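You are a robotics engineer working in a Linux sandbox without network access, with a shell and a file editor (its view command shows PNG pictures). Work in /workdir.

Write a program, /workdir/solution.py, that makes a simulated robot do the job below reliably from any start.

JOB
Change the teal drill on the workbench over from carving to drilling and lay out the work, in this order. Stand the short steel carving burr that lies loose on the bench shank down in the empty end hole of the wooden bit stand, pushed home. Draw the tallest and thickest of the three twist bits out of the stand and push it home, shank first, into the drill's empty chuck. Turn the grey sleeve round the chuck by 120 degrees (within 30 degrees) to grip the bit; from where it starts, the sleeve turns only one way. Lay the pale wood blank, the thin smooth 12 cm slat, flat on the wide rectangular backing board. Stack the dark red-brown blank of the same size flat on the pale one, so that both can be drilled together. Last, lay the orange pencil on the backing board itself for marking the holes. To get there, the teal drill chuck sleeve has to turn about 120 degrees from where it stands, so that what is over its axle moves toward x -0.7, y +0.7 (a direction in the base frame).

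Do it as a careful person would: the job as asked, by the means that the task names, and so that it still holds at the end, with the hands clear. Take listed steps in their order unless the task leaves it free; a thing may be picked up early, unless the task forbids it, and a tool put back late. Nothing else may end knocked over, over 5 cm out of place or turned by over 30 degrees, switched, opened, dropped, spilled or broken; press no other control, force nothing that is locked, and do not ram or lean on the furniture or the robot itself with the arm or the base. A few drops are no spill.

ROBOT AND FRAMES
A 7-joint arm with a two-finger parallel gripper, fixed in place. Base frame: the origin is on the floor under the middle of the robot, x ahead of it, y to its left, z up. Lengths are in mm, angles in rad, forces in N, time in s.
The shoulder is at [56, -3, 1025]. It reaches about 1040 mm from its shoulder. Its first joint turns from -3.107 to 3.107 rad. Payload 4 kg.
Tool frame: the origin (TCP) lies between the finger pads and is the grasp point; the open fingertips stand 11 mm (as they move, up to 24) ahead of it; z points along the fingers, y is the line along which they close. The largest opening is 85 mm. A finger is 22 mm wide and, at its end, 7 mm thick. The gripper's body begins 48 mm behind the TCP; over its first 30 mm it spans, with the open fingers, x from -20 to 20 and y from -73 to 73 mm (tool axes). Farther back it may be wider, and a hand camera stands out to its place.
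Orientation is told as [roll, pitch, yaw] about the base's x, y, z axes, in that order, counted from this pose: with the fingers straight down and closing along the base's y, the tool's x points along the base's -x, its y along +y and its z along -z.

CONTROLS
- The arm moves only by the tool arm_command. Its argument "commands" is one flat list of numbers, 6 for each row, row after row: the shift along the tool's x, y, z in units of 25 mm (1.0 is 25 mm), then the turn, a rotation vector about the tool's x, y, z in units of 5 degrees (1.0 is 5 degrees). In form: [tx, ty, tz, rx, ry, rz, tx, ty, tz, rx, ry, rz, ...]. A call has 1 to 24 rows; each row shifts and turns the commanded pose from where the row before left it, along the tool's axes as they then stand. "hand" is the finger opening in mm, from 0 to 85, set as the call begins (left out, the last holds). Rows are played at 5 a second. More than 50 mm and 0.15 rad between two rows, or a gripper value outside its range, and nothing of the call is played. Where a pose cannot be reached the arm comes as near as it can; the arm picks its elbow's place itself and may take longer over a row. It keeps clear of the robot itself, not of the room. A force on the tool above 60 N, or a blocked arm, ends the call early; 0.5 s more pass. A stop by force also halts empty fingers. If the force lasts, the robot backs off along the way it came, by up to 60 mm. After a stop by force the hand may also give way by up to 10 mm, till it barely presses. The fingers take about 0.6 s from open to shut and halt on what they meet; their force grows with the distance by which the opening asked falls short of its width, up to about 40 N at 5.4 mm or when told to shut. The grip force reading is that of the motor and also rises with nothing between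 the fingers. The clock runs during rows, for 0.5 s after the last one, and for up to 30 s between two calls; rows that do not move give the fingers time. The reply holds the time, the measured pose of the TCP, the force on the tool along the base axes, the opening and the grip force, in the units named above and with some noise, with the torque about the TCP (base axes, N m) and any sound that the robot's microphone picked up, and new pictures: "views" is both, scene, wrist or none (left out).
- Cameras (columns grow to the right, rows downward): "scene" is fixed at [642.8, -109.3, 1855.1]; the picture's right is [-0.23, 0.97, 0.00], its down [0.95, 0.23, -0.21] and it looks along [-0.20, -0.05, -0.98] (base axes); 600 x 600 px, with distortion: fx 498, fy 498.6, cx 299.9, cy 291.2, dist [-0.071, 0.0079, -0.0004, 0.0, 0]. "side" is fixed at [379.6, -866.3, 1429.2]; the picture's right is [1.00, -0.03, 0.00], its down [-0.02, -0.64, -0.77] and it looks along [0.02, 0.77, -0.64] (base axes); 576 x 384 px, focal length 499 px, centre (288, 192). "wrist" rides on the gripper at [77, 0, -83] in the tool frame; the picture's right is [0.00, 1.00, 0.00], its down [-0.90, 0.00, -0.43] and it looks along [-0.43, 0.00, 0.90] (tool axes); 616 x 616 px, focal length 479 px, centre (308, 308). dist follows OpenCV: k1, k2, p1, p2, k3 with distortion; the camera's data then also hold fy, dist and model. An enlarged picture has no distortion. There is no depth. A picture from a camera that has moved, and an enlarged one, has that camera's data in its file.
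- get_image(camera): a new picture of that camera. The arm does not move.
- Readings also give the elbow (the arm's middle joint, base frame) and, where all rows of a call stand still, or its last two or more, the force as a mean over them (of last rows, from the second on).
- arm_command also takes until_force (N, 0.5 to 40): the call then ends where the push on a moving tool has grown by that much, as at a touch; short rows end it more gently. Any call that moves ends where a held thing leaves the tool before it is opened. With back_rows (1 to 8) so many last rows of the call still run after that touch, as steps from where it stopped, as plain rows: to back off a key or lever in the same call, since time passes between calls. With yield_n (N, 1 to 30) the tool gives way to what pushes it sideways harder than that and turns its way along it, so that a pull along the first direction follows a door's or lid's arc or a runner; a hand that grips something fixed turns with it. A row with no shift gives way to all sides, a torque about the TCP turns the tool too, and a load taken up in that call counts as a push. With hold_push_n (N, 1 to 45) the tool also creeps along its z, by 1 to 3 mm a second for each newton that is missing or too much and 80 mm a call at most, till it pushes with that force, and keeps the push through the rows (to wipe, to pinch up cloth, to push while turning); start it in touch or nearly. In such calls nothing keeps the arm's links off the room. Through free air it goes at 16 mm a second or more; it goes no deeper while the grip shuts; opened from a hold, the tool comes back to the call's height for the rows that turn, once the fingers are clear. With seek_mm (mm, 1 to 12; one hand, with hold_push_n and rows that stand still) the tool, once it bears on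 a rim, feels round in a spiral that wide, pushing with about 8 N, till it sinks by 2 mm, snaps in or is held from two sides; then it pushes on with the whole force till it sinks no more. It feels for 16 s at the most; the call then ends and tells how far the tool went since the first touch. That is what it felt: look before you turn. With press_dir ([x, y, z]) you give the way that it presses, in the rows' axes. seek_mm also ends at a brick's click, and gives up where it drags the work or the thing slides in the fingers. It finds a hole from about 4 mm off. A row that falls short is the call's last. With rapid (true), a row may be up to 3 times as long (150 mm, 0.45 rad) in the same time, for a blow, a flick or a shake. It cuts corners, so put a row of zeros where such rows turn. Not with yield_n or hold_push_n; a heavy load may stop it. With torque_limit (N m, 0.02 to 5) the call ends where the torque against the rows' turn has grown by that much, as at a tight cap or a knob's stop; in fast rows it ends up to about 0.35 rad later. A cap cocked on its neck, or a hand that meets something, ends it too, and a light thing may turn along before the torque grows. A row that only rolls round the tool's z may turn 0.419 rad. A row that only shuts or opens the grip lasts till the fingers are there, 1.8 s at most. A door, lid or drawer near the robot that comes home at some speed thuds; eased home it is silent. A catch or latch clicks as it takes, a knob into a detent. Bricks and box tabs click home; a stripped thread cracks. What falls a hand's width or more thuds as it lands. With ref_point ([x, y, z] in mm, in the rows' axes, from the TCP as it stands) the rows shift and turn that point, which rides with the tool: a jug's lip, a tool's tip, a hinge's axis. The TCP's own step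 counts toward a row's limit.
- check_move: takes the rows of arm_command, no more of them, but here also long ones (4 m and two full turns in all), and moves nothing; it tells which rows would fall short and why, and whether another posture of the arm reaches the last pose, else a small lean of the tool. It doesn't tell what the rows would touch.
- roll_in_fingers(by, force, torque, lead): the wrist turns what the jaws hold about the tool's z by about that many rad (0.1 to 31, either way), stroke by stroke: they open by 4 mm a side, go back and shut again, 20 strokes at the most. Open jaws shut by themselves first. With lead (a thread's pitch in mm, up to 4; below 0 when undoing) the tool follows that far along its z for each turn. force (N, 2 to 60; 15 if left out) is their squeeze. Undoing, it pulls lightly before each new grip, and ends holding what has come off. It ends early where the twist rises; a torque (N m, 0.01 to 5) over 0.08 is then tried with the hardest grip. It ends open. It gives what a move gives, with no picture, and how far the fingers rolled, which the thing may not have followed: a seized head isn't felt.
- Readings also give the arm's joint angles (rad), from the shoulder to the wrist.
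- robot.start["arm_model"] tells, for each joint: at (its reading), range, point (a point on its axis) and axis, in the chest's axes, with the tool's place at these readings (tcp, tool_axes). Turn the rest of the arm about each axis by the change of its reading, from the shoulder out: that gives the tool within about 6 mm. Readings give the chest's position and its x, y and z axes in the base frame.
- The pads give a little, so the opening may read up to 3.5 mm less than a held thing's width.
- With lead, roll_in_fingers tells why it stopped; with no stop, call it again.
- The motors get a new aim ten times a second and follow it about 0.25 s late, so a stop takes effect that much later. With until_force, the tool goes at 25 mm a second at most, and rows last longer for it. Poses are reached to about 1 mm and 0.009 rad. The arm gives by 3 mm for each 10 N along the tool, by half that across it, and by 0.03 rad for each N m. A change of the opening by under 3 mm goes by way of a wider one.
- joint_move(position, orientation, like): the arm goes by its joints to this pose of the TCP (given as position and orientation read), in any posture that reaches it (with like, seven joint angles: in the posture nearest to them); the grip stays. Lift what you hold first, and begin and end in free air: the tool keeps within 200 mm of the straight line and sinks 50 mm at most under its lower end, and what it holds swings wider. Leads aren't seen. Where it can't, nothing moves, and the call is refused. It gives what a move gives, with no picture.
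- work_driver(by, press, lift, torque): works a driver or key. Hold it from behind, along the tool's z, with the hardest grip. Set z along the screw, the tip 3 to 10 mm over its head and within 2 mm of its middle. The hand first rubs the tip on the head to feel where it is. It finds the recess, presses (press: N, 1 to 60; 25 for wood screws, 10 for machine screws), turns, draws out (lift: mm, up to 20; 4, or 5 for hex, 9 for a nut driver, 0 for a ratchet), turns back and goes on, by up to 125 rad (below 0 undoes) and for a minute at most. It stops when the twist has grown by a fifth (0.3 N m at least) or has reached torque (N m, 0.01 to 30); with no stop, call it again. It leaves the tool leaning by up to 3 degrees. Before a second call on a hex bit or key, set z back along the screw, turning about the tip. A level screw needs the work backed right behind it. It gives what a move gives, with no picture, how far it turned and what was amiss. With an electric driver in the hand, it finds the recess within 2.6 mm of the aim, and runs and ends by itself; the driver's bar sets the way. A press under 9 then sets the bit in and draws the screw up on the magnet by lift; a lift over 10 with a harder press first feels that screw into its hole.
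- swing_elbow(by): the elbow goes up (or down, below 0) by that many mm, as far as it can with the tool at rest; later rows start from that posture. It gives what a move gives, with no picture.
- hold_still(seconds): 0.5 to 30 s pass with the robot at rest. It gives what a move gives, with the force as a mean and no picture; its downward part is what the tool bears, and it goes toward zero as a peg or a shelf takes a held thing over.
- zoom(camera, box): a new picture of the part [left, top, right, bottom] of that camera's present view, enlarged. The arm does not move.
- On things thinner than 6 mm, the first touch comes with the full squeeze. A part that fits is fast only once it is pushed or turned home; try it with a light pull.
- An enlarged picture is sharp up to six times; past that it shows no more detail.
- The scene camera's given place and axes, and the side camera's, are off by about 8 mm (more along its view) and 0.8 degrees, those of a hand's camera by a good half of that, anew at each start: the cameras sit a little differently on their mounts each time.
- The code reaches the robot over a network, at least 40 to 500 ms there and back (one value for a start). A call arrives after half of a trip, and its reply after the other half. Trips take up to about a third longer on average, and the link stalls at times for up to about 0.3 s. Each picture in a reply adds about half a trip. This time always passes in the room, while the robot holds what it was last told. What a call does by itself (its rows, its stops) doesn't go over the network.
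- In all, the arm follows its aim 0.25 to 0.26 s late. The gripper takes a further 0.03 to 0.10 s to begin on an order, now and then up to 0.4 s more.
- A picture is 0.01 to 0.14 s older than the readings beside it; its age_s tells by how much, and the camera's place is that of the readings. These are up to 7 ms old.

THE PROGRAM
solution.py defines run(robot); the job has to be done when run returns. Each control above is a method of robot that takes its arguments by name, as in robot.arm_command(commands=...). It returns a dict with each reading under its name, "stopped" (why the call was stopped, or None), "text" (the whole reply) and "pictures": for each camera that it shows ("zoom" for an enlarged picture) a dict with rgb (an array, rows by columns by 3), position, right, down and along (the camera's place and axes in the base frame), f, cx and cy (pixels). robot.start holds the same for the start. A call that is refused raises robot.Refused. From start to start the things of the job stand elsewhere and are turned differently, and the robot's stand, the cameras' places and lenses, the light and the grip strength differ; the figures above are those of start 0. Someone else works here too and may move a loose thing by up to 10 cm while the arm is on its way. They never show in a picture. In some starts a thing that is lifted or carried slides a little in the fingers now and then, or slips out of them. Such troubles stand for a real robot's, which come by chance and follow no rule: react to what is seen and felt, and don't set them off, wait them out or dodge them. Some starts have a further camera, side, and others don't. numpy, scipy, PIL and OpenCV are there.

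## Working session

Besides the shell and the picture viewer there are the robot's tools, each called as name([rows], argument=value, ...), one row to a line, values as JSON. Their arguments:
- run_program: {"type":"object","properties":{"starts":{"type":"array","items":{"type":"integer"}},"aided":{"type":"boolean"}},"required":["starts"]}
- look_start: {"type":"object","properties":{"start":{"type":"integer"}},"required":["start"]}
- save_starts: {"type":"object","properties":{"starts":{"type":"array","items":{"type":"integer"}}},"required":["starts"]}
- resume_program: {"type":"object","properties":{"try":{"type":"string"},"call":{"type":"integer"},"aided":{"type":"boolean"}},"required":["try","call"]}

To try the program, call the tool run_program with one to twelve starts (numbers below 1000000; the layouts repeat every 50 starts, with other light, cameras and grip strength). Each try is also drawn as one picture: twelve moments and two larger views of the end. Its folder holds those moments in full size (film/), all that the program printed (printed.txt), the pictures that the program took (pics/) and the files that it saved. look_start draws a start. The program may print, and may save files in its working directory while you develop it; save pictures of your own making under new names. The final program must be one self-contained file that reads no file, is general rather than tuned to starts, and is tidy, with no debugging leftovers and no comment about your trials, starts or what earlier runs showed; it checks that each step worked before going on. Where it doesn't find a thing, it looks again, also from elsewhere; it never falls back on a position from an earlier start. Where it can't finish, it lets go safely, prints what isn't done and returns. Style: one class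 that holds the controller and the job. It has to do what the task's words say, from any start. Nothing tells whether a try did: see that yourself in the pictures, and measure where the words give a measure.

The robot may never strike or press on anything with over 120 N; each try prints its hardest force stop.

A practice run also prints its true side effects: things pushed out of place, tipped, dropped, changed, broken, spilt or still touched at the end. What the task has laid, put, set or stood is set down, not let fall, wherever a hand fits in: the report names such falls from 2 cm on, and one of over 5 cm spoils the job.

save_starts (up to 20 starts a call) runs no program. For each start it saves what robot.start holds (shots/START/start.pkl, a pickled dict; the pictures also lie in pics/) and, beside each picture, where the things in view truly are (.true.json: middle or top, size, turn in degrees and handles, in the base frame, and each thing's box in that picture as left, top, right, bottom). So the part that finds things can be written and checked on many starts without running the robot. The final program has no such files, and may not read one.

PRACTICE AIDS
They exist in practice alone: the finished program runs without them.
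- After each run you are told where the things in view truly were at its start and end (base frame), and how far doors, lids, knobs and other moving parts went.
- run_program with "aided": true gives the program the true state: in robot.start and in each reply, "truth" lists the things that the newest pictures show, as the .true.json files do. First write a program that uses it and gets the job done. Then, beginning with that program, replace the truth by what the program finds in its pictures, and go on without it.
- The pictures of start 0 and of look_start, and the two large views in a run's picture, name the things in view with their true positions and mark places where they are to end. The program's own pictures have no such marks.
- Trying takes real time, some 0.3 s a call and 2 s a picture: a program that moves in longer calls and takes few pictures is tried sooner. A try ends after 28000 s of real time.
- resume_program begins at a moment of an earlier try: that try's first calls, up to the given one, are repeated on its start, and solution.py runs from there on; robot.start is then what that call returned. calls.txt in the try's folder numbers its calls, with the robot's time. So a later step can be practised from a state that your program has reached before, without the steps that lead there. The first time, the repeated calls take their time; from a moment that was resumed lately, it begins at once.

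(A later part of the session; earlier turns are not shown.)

run_program(starts=[4,39,7,14,17,30], aided=true)

```text
start 4: the program ran to its end; ended at 705 s after 424 calls; force stops 0; side effects: none; picture: runs/013_start4/film.png
truly, at the start (base frame, mm): carving burr middle [660.0, 404.0, 803.0], turned -152.0 degrees; fourth stand hole top [562.0, 480.0, 808.0], turned 90.0 degrees; thick drill bit middle [534.0, 480.0, 857.0], turned 0.0 degrees; teal drill chuck mouth top [696.0, 604.0, 835.0], turned -91.0 degrees; teal drill chuck sleeve middle [709.0, 604.0, 835.0], turned to 0.0 degrees (shut 0.0, open 240.0); pale wood blank middle [311.0, 436.0, 809.0], turned -37.0 degrees; backing board top [250.0, 610.0, 822.0], turned 90.0 degrees; dark wood blank middle [87.0, 448.0, 809.0], turned 86.0 degrees; orange pencil middle [19.0, 585.0, 803.0], turned -73.0 degrees; thin drill bit middle [478.0, 480.0, 847.0], turned 0.0 degrees; backing board middle [250.0, 610.0, 811.0], turned 0.0 degrees; medium drill bit middle [506.0, 480.0, 852.0], turned 0.0 degrees
truly, at the end (base frame, mm): carving burr middle [563.0, 481.0, 834.0], turned 104.0 degrees; fourth stand hole top [562.0, 480.0, 808.0], turned 90.0 degrees; thick drill bit middle [647.0, 605.0, 832.0], turned 17.0 degrees; teal drill chuck mouth top [697.0, 605.0, 835.0], turned -91.0 degrees; teal drill chuck sleeve middle [709.0, 605.0, 835.0], turned to 119.9 degrees (shut 0.0, open 240.0); pale wood blank middle [149.0, 609.0, 831.0], turned 0.0 degrees; backing board top [250.0, 610.0, 822.0], turned 90.0 degrees; dark wood blank middle [147.0, 610.0, 849.0], turned 0.0 degrees; orange pencil middle [301.0, 590.0, 825.0], turned -180.0 degrees; backing board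 middle [250.0, 610.0, 811.0], turned 0.0 degrees; wood paring middle [140.0, 715.0, 802.0], turned -170.0 degrees; thin drill bit middle [478.0, 480.0, 847.0], turned 0.0 degrees; medium drill bit middle [506.0, 480.0, 852.0], turned 0.0 degrees; wood paring middle [490.0, 720.0, 802.0], turned 120.0 degrees; wooden bit stand middle [520.0, 480.0, 817.0], turned 0.0 degrees; sanding block middle [60.0, 780.0, 815.0], turned 0.0 degrees
truly, parts that move: teal drill chuck sleeve turns from 0 (shut) to 240 (open) degrees: 0 at the start, 0 to 119.9 on the way, 119.9 at the end; teal drill chuck turns from 0 (shut) to 360 (open) degrees: 0 at the start, -0.1 to 0 on the way, -0.1 at the end; middle bench drawer slides from 0 (shut) to 360 (open) mm: 0 at the start, 0 to 0 on the way, 0 at the end; teal drill direction switch slides from 0 (shut) to 6 (open) mm: -0 at the start, -0 to -0 on the way, -0 at the end; teal drill trigger slides from 0 (shut) to 9 (open) mm: -0 at the start, -0 to -0 on the way, -0 at the end; teal drill lock button slides from 0 (shut) to 4 (open) mm: -0 at the start, -0 to -0 on the way, -0 at the end; spring clamp arm turns from 0 (shut) to 42 (open) degrees: -0 at the start, -0 to -0 on the way, -0 at the end; vice jaw slides from -30 (shut) to 15 (open) mm: 0 at the start, 0 to 0 on the way, 0 at the end
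lay_pale: the pale blank is no longer where it was
lay_pale: the pale blank is no longer where it was
lay_pale: the pale blank is no longer where it was
stack_dark: the dark blank is no longer where it was
The job is done.
calls 386 cpu 61

start 39: the program ran to its end; ended at 662 s after 364 calls; force stops 0; side effects: none; picture: runs/013_start39/film.png
truly, at the start (base frame, mm): carving burr middle [354.0, -10.0, 803.0], turned 118.0 degrees; fourth stand hole top [430.0, 88.0, 808.0], turned 0.0 degrees; thick drill bit middle [430.0, 116.0, 857.0], turned -90.0 degrees; teal drill chuck mouth top [554.0, -46.0, 835.0], turned 179.0 degrees; teal drill chuck sleeve middle [554.0, -59.0, 835.0], turned to 0.0 degrees (shut 0.0, open 240.0); pale wood blank middle [259.0, 409.0, 809.0], turned -38.0 degrees; backing board top [560.0, 400.0, 822.0], turned 0.0 degrees; dark wood blank middle [290.0, 186.0, 809.0], turned 141.0 degrees; orange pencil middle [367.0, 575.0, 803.0], turned -121.0 degrees; medium drill bit middle [430.0, 144.0, 852.0], turned -90.0 degrees; thin drill bit middle [430.0, 172.0, 847.0], turned -90.0 degrees; wooden bit stand middle [430.0, 130.0, 817.0], turned -90.0 degrees; teal drill chuck middle [554.0, -49.0, 835.0], turned to 0.0 degrees (shut 0.0, open 360.0); wood paring middle [670.0, 160.0, 802.0], turned 30.0 degrees; teal drill middle [630.0, -197.0, 827.0], turned 90.0 degrees; teal drill trigger middle [618.0, -237.0, 828.0], slid to -0.0 (shut 0.0, open 9.0)
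truly, at the end (base frame, mm): carving burr middle [430.0, 88.0, 834.0], turned 72.0 degrees; fourth stand hole top [430.0, 88.0, 808.0], turned 0.0 degrees; thick drill bit middle [556.0, 4.0, 832.0], turned 154.0 degrees; teal drill chuck mouth top [555.0, -46.0, 835.0], turned 178.0 degrees; teal drill chuck sleeve middle [554.0, -59.0, 835.0], turned to 119.6 degrees (shut 0.0, open 240.0); pale wood blank middle [560.0, 302.0, 831.0], turned -90.0 degrees; backing board top [560.0, 400.0, 822.0], turned 0.0 degrees; dark wood blank middle [561.0, 304.0, 849.0], turned 91.0 degrees; orange pencil middle [559.0, 451.0, 825.0], turned -90.0 degrees; backing board middle [560.0, 400.0, 811.0], turned -90.0 degrees; wood paring middle [665.0, 510.0, 802.0], turned 100.0 degrees; sanding block middle [730.0, 590.0, 815.0], turned -90.0 degrees; thin drill bit middle [430.0, 172.0, 847.0], turned -90.0 degrees; open polish tin middle [835.0, 440.0, 814.0], turned 0.0 degrees; medium drill bit middle [430.0, 144.0, 852.0], turned -90.0 degrees; wood paring middle [670.0, 160.0, 802.0], turned 30.0 degrees
truly, parts that move: teal drill chuck sleeve turns from 0 (shut) to 240 (open) degrees: 0 at the start, 0 to 119.6 on the way, 119.6 at the end; teal drill chuck turns from 0 (shut) to 360 (open) degrees: 0 at the start, -0.1 to 0 on the way, -0.1 at the end; teal drill trigger slides from 0 (shut) to 9 (open) mm: -0 at the start, -0 to -0 on the way, -0 at the end; middle bench drawer slides from 0 (shut) to 360 (open) mm: 0 at the start, 0 to 0 on the way, 0 at the end; teal drill direction switch slides from 0 (shut) to 6 (open) mm: -0 at the start, -0 to -0 on the way, -0 at the end; teal drill lock button slides from 0 (shut) to 4 (open) mm: -0 at the start, -0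 to -0 on the way, -0 at the end; vice screw bar turns from -2700 (shut) to 1350 (open) degrees: 0 at the start, 0 to 0 on the way, 0 at the end; spring clamp arm turns from 0 (shut) to 42 (open) degrees: -0 at the start, -0 to -0 on the way, -0 at the end
lay_pale: the pale blank is no longer where it was
lay_pale: the pale blank is no longer where it was
lay_pale: the pale blank is no longer where it was
stack_dark: the dark blank is no longer where it was
The job is done.
calls 365 cpu 67

start 7: the program ran to its end; ended at 752 s after 380 calls; force stops 0; side effects: none; picture: runs/013_start7/film.png
truly, at the start (base frame, mm): carving burr middle [90.0, -354.0, 803.0], turned 28.0 degrees; fourth stand hole top [188.0, -430.0, 808.0], turned -90.0 degrees; thick drill bit middle [216.0, -430.0, 857.0], turned 180.0 degrees; teal drill chuck mouth top [54.0, -554.0, 835.0], turned 89.0 degrees; teal drill chuck sleeve middle [41.0, -554.0, 835.0], turned to 0.0 degrees (shut 0.0, open 240.0); pale wood blank middle [200.0, -516.0, 809.0], turned 23.0 degrees; backing board top [500.0, -560.0, 822.0], turned -90.0 degrees; dark wood blank middle [663.0, -412.0, 809.0], turned -49.0 degrees; orange pencil middle [803.0, -384.0, 803.0], turned 48.0 degrees; thin drill bit middle [272.0, -430.0, 847.0], turned 180.0 degrees; medium drill bit middle [244.0, -430.0, 852.0], turned -180.0 degrees; wooden bit stand middle [230.0, -430.0, 817.0], turned 180.0 degrees
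truly, at the end (base frame, mm): carving burr middle [188.0, -428.0, 834.0], turned -4.0 degrees; fourth stand hole top [188.0, -430.0, 808.0], turned -90.0 degrees; thick drill bit middle [103.0, -555.0, 832.0], turned 17.0 degrees; teal drill chuck mouth top [54.0, -554.0, 835.0], turned 88.0 degrees; teal drill chuck sleeve middle [41.0, -554.0, 835.0], turned to 119.3 degrees (shut 0.0, open 240.0); pale wood blank middle [399.0, -540.0, 831.0], turned 0.0 degrees; backing board top [500.0, -560.0, 822.0], turned -90.0 degrees; dark wood blank middle [401.0, -540.0, 849.0], turned 0.0 degrees; orange pencil middle [570.0, -563.0, 825.0], turned -3.0 degrees; backing board middle [500.0, -560.0, 811.0], turned 180.0 degrees; wood paring middle [610.0, -665.0, 802.0], turned 10.0 degrees; sanding block middle [690.0, -730.0, 815.0], turned 180.0 degrees; thin drill bit middle [272.0, -430.0, 847.0], turned 180.0 degrees; medium drill bit middle [244.0, -430.0, 852.0], turned 180.0 degrees; open polish tin middle [540.0, -835.0, 814.0], turned -90.0 degrees; wood paring middle [260.0, -670.0, 802.0], turned -60.0 degrees
truly, parts that move: teal drill chuck sleeve turns from 0 (shut) to 240 (open) degrees: 0 at the start, 0 to 119.3 on the way, 119.3 at the end; teal drill chuck turns from 0 (shut) to 360 (open) degrees: 0 at the start, -0.1 to 0 on the way, -0.1 at the end; middle bench drawer slides from 0 (shut) to 360 (open) mm: 0 at the start, 0 to 0 on the way, 0 at the end; teal drill direction switch slides from 0 (shut) to 6 (open) mm: -0 at the start, -0 to -0 on the way, -0 at the end; teal drill trigger slides from 0 (shut) to 9 (open) mm: -0 at the start, -0 to -0 on the way, -0 at the end; teal drill lock button slides from 0 (shut) to 4 (open) mm: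 -0 at the start, -0 to -0 on the way, -0 at the end; right bench drawer slides from 0 (shut) to 360 (open) mm: 0 at the start, 0 to 0 on the way, 0 at the end; vice jaw slides from -30 (shut) to 15 (open) mm: 0 at the start, 0 to 0 on the way, 0 at the end
lay_pale: the pale blank is no longer where it was
lay_pale: the pale blank is no longer where it was
lay_pale: the pale blank is no longer where it was
lay_pale: the pale blank is no longer where it was
The job is done.
calls 381 cpu 63

start 14: the program ran to its end; ended at 695 s after 355 calls; force stops 0; side effects: none; picture: runs/013_start14/film.png
truly, at the start (base frame, mm): carving burr middle [40.0, -454.0, 803.0], turned 28.0 degrees; fourth stand hole top [138.0, -530.0, 808.0], turned -90.0 degrees; thick drill bit middle [166.0, -530.0, 857.0], turned 180.0 degrees; teal drill chuck mouth top [4.0, -654.0, 835.0], turned 89.0 degrees; teal drill chuck sleeve middle [-9.0, -654.0, 835.0], turned to 0.0 degrees (shut 0.0, open 240.0); pale wood blank middle [318.0, -449.0, 809.0], turned 112.0 degrees; backing board top [450.0, -660.0, 822.0], turned -90.0 degrees; dark wood blank middle [652.0, -443.0, 809.0], turned -131.0 degrees; orange pencil middle [467.0, -413.0, 803.0], turned 135.0 degrees; thin drill bit middle [222.0, -530.0, 847.0], turned 180.0 degrees; medium drill bit middle [194.0, -530.0, 852.0], turned 180.0 degrees; wooden bit stand middle [180.0, -530.0, 817.0], turned 180.0 degrees; backing board middle [450.0, -660.0, 811.0], turned 180.0 degrees; teal drill chuck middle [1.0, -654.0, 835.0], turned to 0.0 degrees (shut 0.0, open 360.0); middle bench drawer middle [180.0, -532.0, 656.0], slid to 0.0 (shut 0.0, open 360.0)
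truly, at the end (base frame, mm): carving burr middle [139.0, -530.0, 834.0], turned 1.0 degrees; fourth stand hole top [138.0, -530.0, 808.0], turned -90.0 degrees; thick drill bit middle [53.0, -656.0, 832.0], turned 68.0 degrees; teal drill chuck mouth top [4.0, -655.0, 835.0], turned 88.0 degrees; teal drill chuck sleeve middle [-9.0, -655.0, 835.0], turned to 119.0 degrees (shut 0.0, open 240.0); pale wood blank middle [349.0, -638.0, 831.0], turned 180.0 degrees; backing board top [450.0, -660.0, 822.0], turned -90.0 degrees; dark wood blank middle [349.0, -638.0, 849.0], turned 180.0 degrees; orange pencil middle [500.0, -658.0, 825.0], turned 160.0 degrees; backing board middle [450.0, -660.0, 811.0], turned 180.0 degrees; wood paring middle [560.0, -765.0, 802.0], turned 10.0 degrees; sanding block middle [640.0, -830.0, 815.0], turned 180.0 degrees; thin drill bit middle [222.0, -530.0, 847.0], turned -180.0 degrees; medium drill bit middle [194.0, -530.0, 852.0], turned -180.0 degrees; open polish tin middle [490.0, -935.0, 814.0], turned -90.0 degrees; wood paring middle [780.0, -610.0, 802.0], turned -30.0 degrees
truly, parts that move: teal drill chuck sleeve turns from 0 (shut) to 240 (open) degrees: 0 at the start, 0 to 119.1 on the way, 119 at the end; teal drill chuck turns from 0 (shut) to 360 (open) degrees: 0 at the start, -0.1 to 0 on the way, -0.1 at the end; middle bench drawer slides from 0 (shut) to 360 (open) mm: 0 at the start, 0 to 0 on the way, 0 at the end; teal drill direction switch slides from 0 (shut) to 6 (open) mm: -0 at the start, -0 to -0 on the way, -0 at the end; teal drill trigger slides from 0 (shut) to 9 (open) mm: -0 at the start, -0 to -0 on the way, -0 at the end; teal drill lock button slides from 0 (shut) to 4 (open) mm: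 -0 at the start, -0 to -0 on the way, -0 at the end; vice jaw slides from -30 (shut) to 15 (open) mm: 0 at the start, 0 to 0 on the way, 0 at the end; vice screw bar turns from -2700 (shut) to 1350 (open) degrees: 0 at the start, 0 to 0 on the way, 0 at the end
lay_pale: the pale blank is no longer where it was
lay_pale: the pale blank is no longer where it was
lay_pencil: the pencil is no longer where it was
The job is done.
calls 356 cpu 69

start 17: the program ran to its end; ended at 616 s after 349 calls; force stops 0; side effects: none; picture: runs/013_start17/film.png
truly, at the start (base frame, mm): carving burr middle [40.0, -404.0, 803.0], turned 28.0 degrees; fourth stand hole top [138.0, -480.0, 808.0], turned -90.0 degrees; thick drill bit middle [166.0, -480.0, 857.0], turned 180.0 degrees; teal drill chuck mouth top [4.0, -604.0, 835.0], turned 89.0 degrees; teal drill chuck sleeve middle [-9.0, -604.0, 835.0], turned to 0.0 degrees (shut 0.0, open 240.0); pale wood blank middle [233.0, -395.0, 809.0], turned -179.0 degrees; backing board top [450.0, -610.0, 822.0], turned -90.0 degrees; dark wood blank middle [503.0, -327.0, 809.0], turned -86.0 degrees; orange pencil middle [761.0, -381.0, 803.0], turned -114.0 degrees; medium drill bit middle [194.0, -480.0, 852.0], turned 180.0 degrees; thin drill bit middle [222.0, -480.0, 847.0], turned 180.0 degrees; wooden bit stand middle [180.0, -480.0, 817.0], turned 180.0 degrees
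truly, at the end (base frame, mm): carving burr middle [136.0, -479.0, 834.0], turned -4.0 degrees; fourth stand hole top [138.0, -480.0, 808.0], turned -90.0 degrees; thick drill bit middle [53.0, -605.0, 832.0], turned 13.0 degrees; teal drill chuck mouth top [4.0, -604.0, 835.0], turned 88.0 degrees; teal drill chuck sleeve middle [-9.0, -604.0, 835.0], turned to 118.3 degrees (shut 0.0, open 240.0); pale wood blank middle [350.0, -610.0, 831.0], turned 0.0 degrees; backing board top [450.0, -610.0, 822.0], turned -90.0 degrees; dark wood blank middle [349.0, -610.0, 849.0], turned 180.0 degrees; orange pencil middle [521.0, -608.0, 825.0], turned -1.0 degrees; backing board middle [450.0, -610.0, 811.0], turned 180.0 degrees; wood paring middle [560.0, -715.0, 802.0], turned 10.0 degrees; sanding block middle [640.0, -780.0, 815.0], turned 180.0 degrees; thin drill bit middle [222.0, -480.0, 847.0], turned 180.0 degrees; medium drill bit middle [194.0, -480.0, 852.0], turned 180.0 degrees; open polish tin middle [490.0, -885.0, 814.0], turned -90.0 degrees; wood paring middle [210.0, -720.0, 802.0], turned -60.0 degrees
truly, parts that move: teal drill chuck sleeve turns from 0 (shut) to 240 (open) degrees: 0 at the start, 0 to 118.3 on the way, 118.3 at the end; teal drill chuck turns from 0 (shut) to 360 (open) degrees: 0 at the start, 0 to 0.3 on the way, 0.2 at the end; teal drill direction switch slides from 0 (shut) to 6 (open) mm: -0 at the start, -0 to -0 on the way, -0 at the end; teal drill trigger slides from 0 (shut) to 9 (open) mm: -0 at the start, -0 to -0 on the way, -0 at the end; teal drill lock button slides from 0 (shut) to 4 (open) mm: -0 at the start, -0 to -0 on the way, -0 at the end; vice jaw slides from -30 (shut) to 15 (open) mm: 0 at the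 start, 0 to 0 on the way, 0 at the end; vice screw bar turns from -2700 (shut) to 1350 (open) degrees: 0 at the start, 0 to 0 on the way, 0 at the end; left bench drawer slides from 0 (shut) to 360 (open) mm: 0 at the start, 0 to 0 on the way, 0 at the end
stack_dark: the dark blank is no longer where it was
stack_dark: the dark blank is no longer where it was
The job is done.
calls 350 cpu 58

start 30: the program ran to its end; ended at 737 s after 431 calls; force stops 0; side effects: none; picture: runs/013_start30/film.png
truly, at the start (base frame, mm): carving burr middle [90.0, -404.0, 803.0], turned 28.0 degrees; fourth stand hole top [188.0, -480.0, 808.0], turned -90.0 degrees; thick drill bit middle [216.0, -480.0, 857.0], turned 180.0 degrees; teal drill chuck mouth top [54.0, -604.0, 835.0], turned 89.0 degrees; teal drill chuck sleeve middle [41.0, -604.0, 835.0], turned to 0.0 degrees (shut 0.0, open 240.0); pale wood blank middle [359.0, -322.0, 809.0], turned 28.0 degrees; backing board top [500.0, -610.0, 822.0], turned -90.0 degrees; dark wood blank middle [518.0, -367.0, 809.0], turned 60.0 degrees; orange pencil middle [797.0, -381.0, 803.0], turned 77.0 degrees; teal drill chuck middle [51.0, -604.0, 835.0], turned to 0.0 degrees (shut 0.0, open 360.0); teal drill middle [-97.0, -680.0, 827.0], turned 0.0 degrees; teal drill direction switch middle [-130.0, -646.0, 827.0], slid to -0.0 (shut 0.0, open 6.0); medium drill bit middle [244.0, -480.0, 852.0], turned 180.0 degrees; wooden bit stand middle [230.0, -480.0, 817.0], turned 180.0 degrees; teal drill trigger middle [-137.0, -668.0, 828.0], slid to -0.0 (shut 0.0, open 9.0); quench tin middle [-305.0, -570.0, 848.0], turned -90.0 degrees
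truly, at the end (base frame, mm): carving burr middle [187.0, -480.0, 834.0], turned 6.0 degrees; fourth stand hole top [188.0, -480.0, 808.0], turned -90.0 degrees; thick drill bit middle [104.0, -606.0, 832.0], turned 80.0 degrees; teal drill chuck mouth top [54.0, -605.0, 835.0], turned 88.0 degrees; teal drill chuck sleeve middle [41.0, -604.0, 835.0], turned to 118.9 degrees (shut 0.0, open 240.0); pale wood blank middle [400.0, -610.0, 831.0], turned 0.0 degrees; backing board top [500.0, -610.0, 822.0], turned -90.0 degrees; dark wood blank middle [404.0, -610.0, 849.0], turned 1.0 degrees; orange pencil middle [551.0, -606.0, 825.0], turned 160.0 degrees; backing board middle [500.0, -610.0, 811.0], turned 180.0 degrees; wood paring middle [610.0, -715.0, 802.0], turned 10.0 degrees; sanding block middle [690.0, -780.0, 815.0], turned 180.0 degrees; thin drill bit middle [272.0, -480.0, 847.0], turned 180.0 degrees; medium drill bit middle [244.0, -480.0, 852.0], turned 180.0 degrees; open polish tin middle [540.0, -885.0, 814.0], turned -90.0 degrees; wood paring middle [830.0, -560.0, 802.0], turned -30.0 degrees
truly, parts that move: teal drill chuck sleeve turns from 0 (shut) to 240 (open) degrees: 0 at the start, 0 to 118.9 on the way, 118.9 at the end; teal drill chuck turns from 0 (shut) to 360 (open) degrees: 0 at the start, -0.1 to 0 on the way, -0.1 at the end; teal drill direction switch slides from 0 (shut) to 6 (open) mm: -0 at the start, -0 to -0 on the way, -0 at the end; teal drill trigger slides from 0 (shut) to 9 (open) mm: -0 at the start, -0 to -0 on the way, -0 at the end; middle bench drawer slides from 0 (shut) to 360 (open) mm: 0 at the start, 0 to 0 on the way, 0 at the end; teal drill lock button slides from 0 (shut) to 4 (open) mm: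 -0 at the start, -0 to -0 on the way, -0 at the end; vice jaw slides from -30 (shut) to 15 (open) mm: 0 at the start, 0 to 0 on the way, 0 at the end; vice screw bar turns from -2700 (shut) to 1350 (open) degrees: 0 at the start, 0 to 0 on the way, 0 at the end
lay_pale: the pale blank is no longer where it was
lay_pale: the pale blank is no longer where it was
stack_dark: the dark blank is no longer where it was
stack_dark: the dark blank is no longer where it was
stack_dark: the dark blank is no longer where it was
stack_dark: the dark blank is no longer where it was
lay_pencil: the pencil is no longer where it was
lay_pencil: the pencil slipped out of the fingers
The job is done.
calls 432 cpu 67
```

```bash
cd /workdir && for s in 4 39 7 14 17 30; do echo == $s; grep -E '^(STEP lay|STEP stack|FOUND (pale|dark|pencil)|WATCH (pale|dark|pencil)|SETB|  fit (pale|dark|pencil))' runs/013_start$s/diag.txt | cut -c1-130; done | head -230
```

```text
== 4
STEP lay_pale 0
  fit pencil 1 (5, 2, 0, 0, 0, 4) 0.85 moved [ 9.4 -2.5  0. ] [ 0.   0.  -2.5]
  fit pencil 1 (5, 2, 0, 0, 0, 4) 0.85 moved [-9.4  2.5  0. ] [ 0.   0.  -2.5]
FOUND pencil [ 16.4 594.1 804.8] [-9.5  0.2  1.8] yaw -0.1 tilt 0 (#228)
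  fit dark blank 1 (5, 4, 0, 0, 0, 3) 0.81 moved [-0.2  1.   0. ] [ 0.   0.  -0.2]
FOUND dark blank [ 87.5 448.6 819.3] [ 0.7 -0.4  1.3] yaw -0.2 tilt 0 (#232)
  fit pale blank 1 (5, 4, 0, 0, 0, 3) 0.83 moved [1.5 0.1 0. ] [0.  0.  1.3]
FOUND pale blank [311.4 436.6 819.3] [ 0.1 -0.7  1.3] yaw 0.1 tilt 0 (#236)
  fit pale blank 1 (0.5, 1.5, 0, 0, 0, 1.5) 0.70 moved [-0.7  0.1  0. ] [0.  0.  0.1]
WATCH pale blank [-0.6 -0.6  1.3] yaw 0.2 tilt 0 (#240)
  fit pale blank 1 (0.5, 1.5, 0, 0, 0, 1.5) 0.52 moved [0.1 0.2 0. ] [0.  0.  0.1]
SETBACK lay_pale the pale blank is no longer where it was
STEP lay_pale 1
  fit pale blank 1 (5, 4, 0, 0, 0, 3) 0.84 moved [0.5 0.1 0. ] [ 0.   0.  -0.1]
FOUND pale blank [311.5 436.3 819.3] [-0.2 -0.6  1.3] yaw 0.1 tilt 0 (#251)
  fit pale blank 1 (0.5, 1.5, 0, 0, 0, 1.5) 0.70 moved [-0.8 -0.2  0. ] [0.  0.  0.1]
WATCH pale blank [-0.9 -0.8  1.3] yaw 0.2 tilt 0 (#255)
  fit pale blank 1 (0.5, 1.5, 0, 0, 0, 1.5) 0.52 moved [0.1 0.3 0. ] [0.  0.  0.1]
SETBACK lay_pale the pale blank is no longer where it was
STEP lay_pale 2
  fit pale blank 1 (5, 4, 0, 0, 0, 3) 0.85 moved [0.8 0.1 0. ] [ 0.   0.  -0.2]
FOUND pale blank [311.5 436.5 819.3] [-0.1 -0.7  1.3] yaw 0.0 tilt 0 (#266)
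  fit pale blank 1 (0.5, 1.5, 0, 0, 0, 1.5) 0.71 moved [-0.8  0.2  0. ] [0.  0.  0.2]
WATCH pale blank [-0.9 -0.5  1.3] yaw 0.2 tilt 0 (#270)
  fit pale blank 1 (0.5, 1.5, 0, 0, 0, 1.5) 0.48 moved [ 0.1 -0.2  0. ] [0.  0.  0.1]
SETBACK lay_pale the pale blank is no longer where it was
STEP lay_pale 3
  fit pale blank 1 (5, 4, 0, 0, 0, 3) 0.84 moved [ 0.8 -0.1  0. ] [ 0.   0.  -0.1]
FOUND pale blank [311.4 436.4 819.3] [-0.1 -0.5  1.3] yaw 0.1 tilt 0 (#281)
  fit pale blank 1 (0.5, 1.5, 0, 0, 0, 1.5) 0.70 moved [-0.6  0.   0. ] [0. 0. 0.]
WATCH pale blank [-0.7 -0.5  1.3] yaw 0.1 tilt 0 (#285)
  fit pale blank 1 (0.5, 1.5, 0, 0, 0, 1.5) 0.47 moved [-0.   0.1  0. ] [0.  0.  0.2]
WATCH pale blank [-0.8 -0.5  1.3] yaw 0.4 tilt 0 (#287)
  fit pale blank 1 (0.7, 0.5, 0.7, 0, 0.7, 0.5) 0.70 moved [ 0.6 -0.2 -1.2] [ 0.  -0.4  0.2]
  fit pale blank 1 (5, 0.5, 5, 0, 7, 6) 0.67 moved [ 0.9 -0.7 -1.1] [ 0.  -4.3  0.2]
  fit pale blank 1 (5, 4, 0, 0, 0, 3) 0.71 moved [ 0.  -0.6  0. ] [0.  0.  0.4]
FOUND pale blank [149.9 609.8 841.3] [-0.9 -0.8  1.3] yaw 0.3 tilt 0 (#305)
STEP stack_dark 0
  fit dark blank 1 (5, 4, 0, 0, 0, 3) 0.83 moved [-0.1  0.3  0. ] [0.  0.  0.1]
FOUND dark blank [ 87.2 448.6 819.3] [ 0.6 -0.2  1.3] yaw -0.1 tilt 0 (#311)
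  fit dark blank 1 (0.5, 1.5, 0, 0, 0, 1.5) 0.65 moved [0.6 0.1 0. ] [ 0.   0.  -0.1]
WATCH dark blank [ 1.2 -0.1  1.3] yaw -0.2 tilt 0 (#315)
  fit dark blank 1 (0.5, 1.5, 0, 0, 0, 1.5) 0.51 moved [ 1.5 -0.1  0. ] [ 0.   0.  -0.4]
SETBACK stack_dark the dark blank is no longer where it was
STEP stack_dark 1
  fit dark blank 1 (5, 4, 0, 0, 0, 3) 0.82 moved [-1.  0.  0.] [ 0.  0. -0.]
FOUND dark blank [ 87.1 448.2 819.3] [ 0.2 -0.1  1.3] yaw -0.2 tilt 0 (#322)
  fit pale blank 1 (5, 4, 0, 0, 0, 3) 0.75 moved [0.4 0.1 0. ] [ 0.   0.  -0.1]
FOUND pale blank [149.5 609.7 841.3] [-0.5 -0.7  1.3] yaw 0.2 tilt 0 (#326)
  fit dark blank 1 (5, 4, 0, 0, 0, 3) 0.83 moved [ 0.2 -0.2  0. ] [ 0.  0. -0.]
FOUND dark blank [ 87.3 448.4 819.3] [ 0.4 -0.2  1.3] yaw -0.3 tilt 0 (#330)
  fit dark blank 1 (0.5, 1.5, 0, 0, 0, 1.5) 0.60 moved [ 0.6 -0.   0. ] [0.  0.  0.1]
WATCH dark blank [ 1.  -0.3  1.3] yaw -0.2 tilt 0 (#334)
  fit dark blank 1 (0.5, 1.5, 0, 0, 0, 1.5) 0.55 moved [1.6 0.5 0. ] [0.  0.  0.2]
WATCH dark blank [2.6 0.2 1.3] yaw 0.0 tilt 0 (#336)
  fit dark blank 1 (0.7, 0.5, 0.7, 0, 0.7, 0.5) 0.75 moved [-2.  -0.  -1.3] [-0.   0.2 -0.4]
  fit dark blank 1 (5, 0.5, 5, 0, 7, 6) 0.65 moved [-3.7  0.2 -2.2] [ 0.   3.5 -0.3]
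  fit dark blank 1 (5, 4, 0, 0, 0, 3) 0.78 moved [-2.6  0.4  0. ] [ 0.   0.  -0.4]
FOUND dark blank [147.7 610.1 859.3] [0.7 0.1 1.3] yaw 0.1 tilt 0 (#353)
STEP lay_pencil 0
  fit pencil 1 (5, 2, 0, 0, 0, 4) 0.85 moved [-0.4  0.2  0. ] [ 0.   0.  -0.1]
  fit pencil 1 (5, 2, 0, 0, 0, 4) 0.85 moved [ 0.5 -0.2  0. ] [ 0.   0.  -0.1]
FOUND pencil [ 16.5 594.6 804.8] [ 9.9 -0.4  1.8] yaw -0.2 tilt 0 (#360)
  fit pencil 1 (0.5, 1.5, 0, 0, 0, 1.5) 0.84 moved [-0.3  0.4  0. ] [0.  0.  0.3]
WATCH pencil [ 9.6 -0.1  1.8] yaw 0.1 tilt 0 (#364)
  fit pencil 1 (0.5, 1.5, 0, 0, 0, 1.5) 0.85 moved [ 0.  -0.1  0. ] [ 0.   0.  -0.1]
WATCH pencil [ 9.7 -0.2  1.8] yaw 0.0 tilt 0 (#366)
  fit pencil 1 (0.7, 0.5, 0.7, 0, 0.7, 0.5) 0.87 moved [-0.1 -0.1  0. ] [-0.   0.3 -0. ]
  fit pencil 1 (5, 0.5, 5, 0, 7, 6) 0.86 moved [-0.   0.6  5.7] [-0.  11.8 -1.1]
  fit pencil 1 (5, 2, 0, 0, 0, 4) 0.81 moved [0.1 0.6 0. ] [ 0.   0.  -0.2]
  fit pencil 1 (5, 2, 0, 0, 0, 4) 0.81 moved [-0.1 -0.6  0. ] [ 0.   0.  -0.2]
FOUND pencil [310.  590.9 826.8] [9.  0.9 1.8] yaw 0.1 tilt 0 (#385)
== 39
STEP lay_pale 0
  fit pencil 1 (5, 2, 0, 0, 0, 4) 0.76 moved [-7.5 -2.1  0. ] [ 0.   0.  -0.4]
  fit pencil 1 (5, 2, 0, 0, 0, 4) 0.76 moved [7.5 2.1 0. ] [ 0.   0.  -0.4]
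FOUND pencil [371.3 583.1 804.6] [-9.2 -0.4  1.6] yaw 0.5 tilt 0 (#214)
  fit dark blank 1 (5, 4, 0, 0, 0, 3) 0.80 moved [-0.4  0.5  0. ] [ 0.  0. -1.]
FOUND dark blank [290.1 186.3 819.1] [ 0.1 -0.3  1.1] yaw -0.2 tilt 0 (#218)
  fit pale blank 1 (5, 4, 0, 0, 0, 3) 0.81 moved [-0.2  0.9  0. ] [ 0.   0.  -0.3]
FOUND pale blank [258.9 408.9 819.1] [0.1 0.2 1.1] yaw -0.5 tilt 0 (#222)
  fit pale blank 1 (0.5, 1.5, 0, 0, 0, 1.5) 0.70 moved [-0.9 -0.1  0. ] [0. 0. 0.]
WATCH pale blank [-0.8  0.1  1.1] yaw -0.5 tilt 0 (#226)
  fit pale blank 1 (0.5, 1.5, 0, 0, 0, 1.5) 0.52 moved [-0.9 -0.3  0. ] [0.  0.  0.1]
SETBACK lay_pale the pale blank is no longer where it was
STEP lay_pale 1
  fit pale blank 1 (5, 4, 0, 0, 0, 3) 0.82 moved [ 0.8 -0.1  0. ] [ 0.   0.  -0.1]
FOUND pale blank [259.  409.  819.1] [0.  0.  1.1] yaw -0.6 tilt 0 (#237)
  fit pale blank 1 (0.5, 1.5, 0, 0, 0, 1.5) 0.59 moved [-0.5 -0.1  0. ] [0.  0.  0.1]
WATCH pale blank [-0.5 -0.   1.1] yaw -0.5 tilt 0 (#241)
  fit pale blank 1 (0.5, 1.5, 0, 0, 0, 1.5) 0.51 moved [-1.1  0.1  0. ] [0.  0.  0.1]
SETBACK lay_pale the pale blank is no longer where it was
STEP lay_pale 2
  fit pale blank 1 (5, 4, 0, 0, 0, 3) 0.83 moved [ 0.7 -0.1  0. ] [ 0.  0. -0.]
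FOUND pale blank [259.  409.3 819.1] [ 0.2 -0.2  1.1] yaw -0.6 tilt 0 (#252)
  fit pale blank 1 (0.5, 1.5, 0, 0, 0, 1.5) 0.63 moved [-0.6 -0.   0. ] [ 0.  0. -0.]
WATCH pale blank [-0.5 -0.2  1.1] yaw -0.6 tilt 0 (#256)
  fit pale blank 1 (0.5, 1.5, 0, 0, 0, 1.5) 0.41 moved [ 0.2 -0.   0. ] [0.  0.  0.2]
SETBACK lay_pale the pale blank is no longer where it was
STEP lay_pale 3
  fit pale blank 1 (5, 4, 0, 0, 0, 3) 0.82 moved [0.5 0.2 0. ] [ 0.  0. -0.]
FOUND pale blank [259.  409.1 819.1] [ 0.1 -0.   1.1] yaw -0.6 tilt 0 (#267)
  fit pale blank 1 (0.5, 1.5, 0, 0, 0, 1.5) 0.62 moved [-0.6 -0.1  0. ] [0. 0. 0.]
WATCH pale blank [-0.5 -0.1  1.1] yaw -0.6 tilt 0 (#271)
  fit pale blank 1 (0.5, 1.5, 0, 0, 0, 1.5) 0.49 moved [-1.   0.6  0. ] [0. 0. 0.]
WATCH pale blank [-1.5  0.5  1.1] yaw -0.5 tilt 0 (#273)
  fit pale blank 1 (0.7, 0.5, 0.7, 0, 0.7, 0.5) 0.77 moved [ 2.1 -0.  -0.9] [ 0.  -0.7 -0. ]
  fit pale blank 1 (5, 0.5, 5, 0, 7, 6) 0.79 moved [ 2.5 -0.1 -1.2] [ 0.  -0.8 -0.1]
  fit pale blank 1 (5, 4, 0, 0, 0, 3) 0.76 moved [1.7 0.  0. ] [ 0.   0.  -0.1]
FOUND pale blank [560.2 302.1 841.1] [ 0.1 -0.2  1.1] yaw -0.0 tilt 0 (#290)
STEP stack_dark 0
  fit dark blank 1 (5, 4, 0, 0, 0, 3) 0.81 moved [-0.2  0.3  0. ] [0.  0.  0.1]
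FOUND dark blank [290.1 186.  819.1] [-0.1 -0.   1.1] yaw -0.1 tilt 0 (#294)
  fit dark blank 1 (0.5, 1.5, 0, 0, 0, 1.5) 0.67 moved [-0.4 -0.2  0. ] [ 0.   0.  -0.1]
WATCH dark blank [-0.4 -0.2  1.1] yaw -0.2 tilt 0 (#298)
  fit dark blank 1 (0.5, 1.5, 0, 0, 0, 1.5) 0.51 moved [-0.9  0.   0. ] [0.  0.  0.1]
SETBACK stack_dark the dark blank is no longer where it was
STEP stack_dark 1
  fit dark blank 1 (5, 4, 0, 0, 0, 3) 0.78 moved [0.3 0.2 0. ] [ 0.   0.  -0.1]
FOUND dark blank [290.1 185.9 819.1] [-0.1  0.   1.1] yaw -0.3 tilt 0 (#305)
  fit pale blank 1 (5, 4, 0, 0, 0, 3) 0.77 moved [ 0.  -0.1  0. ] [0. 0. 0.]
FOUND pale blank [560.3 302.1 841.1] [ 0.1 -0.3  1.1] yaw -0.0 tilt 0 (#309)
  fit dark blank 1 (5, 4, 0, 0, 0, 3) 0.78 moved [ 0.5 -0.3  0. ] [ 0.  0. -0.]
FOUND dark blank [289.9 186.4 819.1] [ 0.4 -0.2  1.1] yaw -0.3 tilt 0 (#313)
  fit dark blank 1 (0.5, 1.5, 0, 0, 0, 1.5) 0.62 moved [-0.9  0.3  0. ] [0. 0. 0.]
WATCH dark blank [-0.5  0.   1.1] yaw -0.2 tilt 0 (#317)
  fit dark blank 1 (0.5, 1.5, 0, 0, 0, 1.5) 0.52 moved [-1.2  0.2  0. ] [ 0.   0.  -0.3]
WATCH dark blank [-1.7  0.2  1.1] yaw -0.5 tilt 0 (#319)
  fit dark blank 1 (0.7, 0.5, 0.7, 0, 0.7, 0.5) 0.77 moved [ 2.4  0.2 -1.5] [-0.  -0.   0.3]
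  fit dark blank 1 (5, 0.5, 5, 0, 7, 6) 0.80 moved [ 2.6  0.2 -2.2] [-0.  -0.6  0.4]
  fit dark blank 1 (5, 4, 0, 0, 0, 3) 0.76 moved [ 2.2 -0.   0. ] [0.  0.  0.3]
FOUND dark blank [560.4 304.5 859.1] [0.5 0.6 1.1] yaw -0.5 tilt 0 (#336)
STEP lay_pencil 0
  fit pencil 1 (5, 2, 0, 0, 0, 4) 0.76 moved [-0.2  0.3  0. ] [ 0.  0. -0.]
  fit pencil 1 (5, 2, 0, 0, 0, 4) 0.76 moved [ 0.2 -0.3  0. ] [ 0.  0. -0.]
FOUND pencil [371.6 583.2 804.6] [-9.4 -0.2  1.6] yaw 0.5 tilt 0 (#341)
  fit pencil 1 (0.5, 1.5, 0, 0, 0, 1.5) 0.78 moved [0.3 0.2 0. ] [ 0.   0.  -0.1]
WATCH pencil [-9.1  0.   1.6] yaw 0.4 tilt 0 (#345)
  fit pencil 1 (0.5, 1.5, 0, 0, 0, 1.5) 0.81 moved [ 0.1 -0.1  0. ] [ 0.   0.  -0.1]
WATCH pencil [-9.  -0.1  1.6] yaw 0.3 tilt 0 (#347)
  fit pencil 1 (0.7, 0.5, 0.7, 0, 0.7, 0.5) 0.89 moved [-0.5  0.   0.2] [ 0.  -0.1 -0. ]
  fit pencil 1 (5, 0.5, 5, 0, 7, 6) 0.92 moved [-0.3  0.1  2.1] [ 0.  -0.9 -0.2]
  fit pencil 1 (5, 2, 0, 0, 0, 4) 0.75 moved [-0.6  0.2  0. ] [ 0.  0. -0.]
  fit pencil 1 (5, 2, 0, 0, 0, 4) 0.75 moved [ 0.6 -0.2  0. ] [ 0.  0. -0.]
FOUND pencil [559.5 460.6 826.6] [-9.6  0.5  1.6] yaw -0.0 tilt 0 (#364)
== 7
STEP lay_pale 0
  fit pencil 1 (5, 2, 0, 0, 0, 4) 0.79 moved [-6.9 -2.5  0. ] [0.  0.  0.9]
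  fit pencil 1 (5, 2, 0, 0, 0, 4) 0.79 moved [6.9 2.5 0. ] [0.  0.  0.9]
FOUND pencil [ 796.9 -390.4  804.6] [ 8.8 -0.2  1.6] yaw -0.2 tilt 0 (#235)
  fit dark blank 1 (5, 4, 0, 0, 0, 3) 0.81 moved [ 0.6 -0.8  0. ] [0.  0.  2.1]
FOUND dark blank [ 662.8 -411.6  819.1] [ 0.4 -0.1  1.1] yaw 0.0 tilt 0 (#239)
  fit pale blank 1 (5, 4, 0, 0, 0, 3) 0.83 moved [-0.4  2.4  0. ] [0. 0. 1.]
FOUND pale blank [ 199.8 -515.5  819.1] [-0.   0.6  1.1] yaw 0.4 tilt 0 (#243)
  fit pale blank 1 (0.5, 1.5, 0, 0, 0, 1.5) 0.58 moved [ 0.4 -0.3  0. ] [0.  0.  0.2]
SETBACK lay_pale the pale blank is no longer where it was
STEP lay_pale 1
  fit pale blank 1 (5, 4, 0, 0, 0, 3) 0.81 moved [ 0.2 -0.   0. ] [0.  0.  0.2]
FOUND pale blank [ 200.  -515.4  819.1] [0.2 0.6 1.1] yaw 0.6 tilt 0 (#256)
  fit pale blank 1 (0.5, 1.5, 0, 0, 0, 1.5) 0.56 moved [ 0.3 -0.4  0. ] [ 0.   0.  -0.1]
WATCH pale blank [0.5 0.1 1.1] yaw 0.6 tilt 0 (#260)
  fit pale blank 1 (0.5, 1.5, 0, 0, 0, 1.5) 0.44 moved [-0.3 -0.2  0. ] [0.  0.  0.2]
SETBACK lay_pale the pale blank is no longer where it was
STEP lay_pale 2
  fit pale blank 1 (5, 4, 0, 0, 0, 3) 0.82 moved [-0.2  0.2  0. ] [0. 0. 0.]
FOUND pale blank [ 200.2 -515.6  819.1] [0.3 0.3 1.1] yaw 0.6 tilt 0 (#271)
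  fit pale blank 1 (0.5, 1.5, 0, 0, 0, 1.5) 0.54 moved [ 0.1 -0.1  0. ] [ 0.  0. -0.]
WATCH pale blank [0.4 0.2 1.1] yaw 0.5 tilt 0 (#275)
  fit pale blank 1 (0.5, 1.5, 0, 0, 0, 1.5) 0.39 moved [ 0.  -0.2  0. ] [0.  0.  0.2]
SETBACK lay_pale the pale blank is no longer where it was
STEP lay_pale 3
  fit pale blank 1 (5, 4, 0, 0, 0, 3) 0.82 moved [0.2 0.5 0. ] [0. 0. 0.]
FOUND pale blank [ 200.3 -515.1  819.1] [0.6 0.7 1.1] yaw 0.6 tilt 0 (#286)
  fit pale blank 1 (0.5, 1.5, 0, 0, 0, 1.5) 0.61 moved [-0.5 -0.4  0. ] [ 0.  0. -0.]
WATCH pale blank [0.1 0.2 1.1] yaw 0.5 tilt 0 (#290)
  fit pale blank 1 (0.5, 1.5, 0, 0, 0, 1.5) 0.41 moved [ 0.4 -0.1  0. ] [0.  0.  0.2]
SETBACK lay_pale the pale blank is no longer where it was
STEP lay_pale 4
  fit pale blank 1 (5, 4, 0, 0, 0, 3) 0.82 moved [0.1 0.6 0. ] [0. 0. 0.]
FOUND pale blank [ 199.9 -515.2  819.1] [0.2 0.8 1.1] yaw 0.5 tilt 0 (#301)
  fit pale blank 1 (0.5, 1.5, 0, 0, 0, 1.5) 0.60 moved [-0.3 -0.4  0. ] [ 0.   0.  -0.1]
WATCH pale blank [-0.   0.4  1.1] yaw 0.5 tilt 0 (#305)
  fit pale blank 1 (0.5, 1.5, 0, 0, 0, 1.5) 0.45 moved [ 0.3 -0.1  0. ] [0.  0.  0.2]
WATCH pale blank [0.2 0.2 1.1] yaw 0.7 tilt 0 (#307)
  fit pale blank 1 (0.7, 0.5, 0.7, 0, 0.7, 0.5) 0.61 moved [ 0.7  0.4 -1.5] [ 0.  -1.2  0.1]
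  fit pale blank 1 (5, 0.5, 5, 0, 7, 6) 0.69 moved [ 0.9  0.8 -0.9] [ 0.  -3.2  0.6]
  fit pale blank 1 (5, 4, 0, 0, 0, 3) 0.71 moved [-0.1  0.4  0. ] [ 0.   0.  -0.2]
FOUND pale blank [ 399.3 -539.4  841.1] [0.3 0.6 1.1] yaw -0.2 tilt 0 (#324)
STEP stack_dark 0
  fit dark blank 1 (5, 4, 0, 0, 0, 3) 0.79 moved [-0.  -0.2  0. ] [ 0.   0.  -0.1]
FOUND dark blank [ 663.  -411.5  819.1] [ 0.4 -0.3  1.1] yaw -0.0 tilt 0 (#328)
  fit dark blank 1 (0.5, 1.5, 0, 0, 0, 1.5) 0.61 moved [0.3 0.3 0. ] [0. 0. 0.]
WATCH dark blank [ 0.7 -0.1  1.1] yaw 0.0 tilt 0 (#332)
  fit dark blank 1 (0.5, 1.5, 0, 0, 0, 1.5) 0.61 moved [ 0.3 -0.   0. ] [0.  0.  0.2]
WATCH dark blank [ 1.  -0.1  1.1] yaw 0.2 tilt 0 (#334)
  fit dark blank 1 (0.7, 0.5, 0.7, 0, 0.7, 0.5) 0.83 moved [-0.7  0.1 -1.5] [ 0.  -0.3  0. ]
  fit dark blank 1 (5, 0.5, 5, 0, 7, 6) 0.88 moved [-0.9  0.2 -2.4] [ 0.  -0.4  0. ]
  fit dark blank 1 (5, 4, 0, 0, 0, 3) 0.74 moved [-0.9 -0.2  0. ] [0. 0. 0.]
FOUND dark blank [ 401.1 -539.3  859.1] [-0.1 -0.7  1.1] yaw -0.0 tilt 0 (#351)
STEP lay_pencil 0
  fit pencil 1 (5, 2, 0, 0, 0, 4) 0.77 moved [-0.3 -0.1  0. ] [ 0.   0.  -0.1]
  fit pencil 1 (5, 2, 0, 0, 0, 4) 0.77 moved [0.3 0.1 0. ] [ 0.   0.  -0.1]
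FOUND pencil [ 797.  -390.1  804.6] [ 8.6 -0.4  1.6] yaw -0.3 tilt 0 (#356)
  fit pencil 1 (0.5, 1.5, 0, 0, 0, 1.5) 0.78 moved [0.6 0.  0. ] [0.  0.  0.4]
WATCH pencil [ 9.2 -0.4  1.6] yaw 0.2 tilt 0 (#360)
  fit pencil 1 (0.5, 1.5, 0, 0, 0, 1.5) 0.78 moved [0.2 0.1 0. ] [ 0.   0.  -0.3]
WATCH pencil [ 9.3 -0.3  1.6] yaw -0.1 tilt 0 (#362)
  fit pencil 1 (0.7, 0.5, 0.7, 0, 0.7, 0.5) 0.30 moved [ 0.1 -0.8 -0.2] [-0.  -0.2  0. ]
  fit pencil 1 (5, 0.5, 5, 0, 7, 6) 0.49 moved [-0.8 -1.5 -5.1] [-0.  -1.9  5.3]
  fit pencil 1 (5, 2, 0, 0, 0, 4) 0.72 moved [-1.7  2.2  0. ] [ 0.   0.  -3.5]
  fit pencil 1 (5, 2, 0, 0, 0, 4) 0.72 moved [ 1.7 -2.2  0. ] [ 0.   0.  -3.5]
FOUND pencil [ 561.3 -561.7  826.6] [-8.7  0.8  1.6] yaw -0.4 tilt 0 (#380)
== 14
STEP lay_pale 0
  fit pencil 1 (5, 2, 0, 0, 0, 4) 0.82 moved [-7.3  2.7  0. ] [ 0.   0.  -0.5]
  fit pencil 1 (5, 2, 0, 0, 0, 4) 0.82 moved [ 7.3 -2.7  0. ] [ 0.   0.  -0.5]
FOUND pencil [ 473.4 -419.5  804.7] [ 9.2 -0.1  1.7] yaw -0.0 tilt 0 (#212)
  fit dark blank 1 (5, 4, 0, 0, 0, 3) 0.79 moved [-0.6  1.   0. ] [0.  0.  1.2]
FOUND dark blank [ 651.9 -442.8  819.2] [0.  0.2 1.2] yaw -0.6 tilt 0 (#216)
  fit pale blank 1 (5, 4, 0, 0, 0, 3) 0.83 moved [ 0.  -0.1  0. ] [0. 0. 0.]
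FOUND pale blank [ 318.2 -449.1  819.2] [-0.2 -0.1  1.2] yaw -0.2 tilt 0 (#220)
  fit pale blank 1 (0.5, 1.5, 0, 0, 0, 1.5) 0.65 moved [-0.3  0.5  0. ] [ 0.  0. -0.]
WATCH pale blank [-0.5  0.3  1.2] yaw -0.3 tilt 0 (#224)
  fit pale blank 1 (0.5, 1.5, 0, 0, 0, 1.5) 0.51 moved [-0.4 -0.6  0. ] [0.  0.  0.2]
SETBACK lay_pale the pale blank is no longer where it was
STEP lay_pale 1
  fit pale blank 1 (5, 4, 0, 0, 0, 3) 0.83 moved [ 0.4 -0.4  0. ] [0.  0.  0.1]
FOUND pale blank [ 318.1 -449.   819.2] [-0.1 -0.1  1.2] yaw -0.2 tilt 0 (#235)
  fit pale blank 1 (0.5, 1.5, 0, 0, 0, 1.5) 0.64 moved [-0.4  0.2  0. ] [ 0.   0.  -0.1]
```

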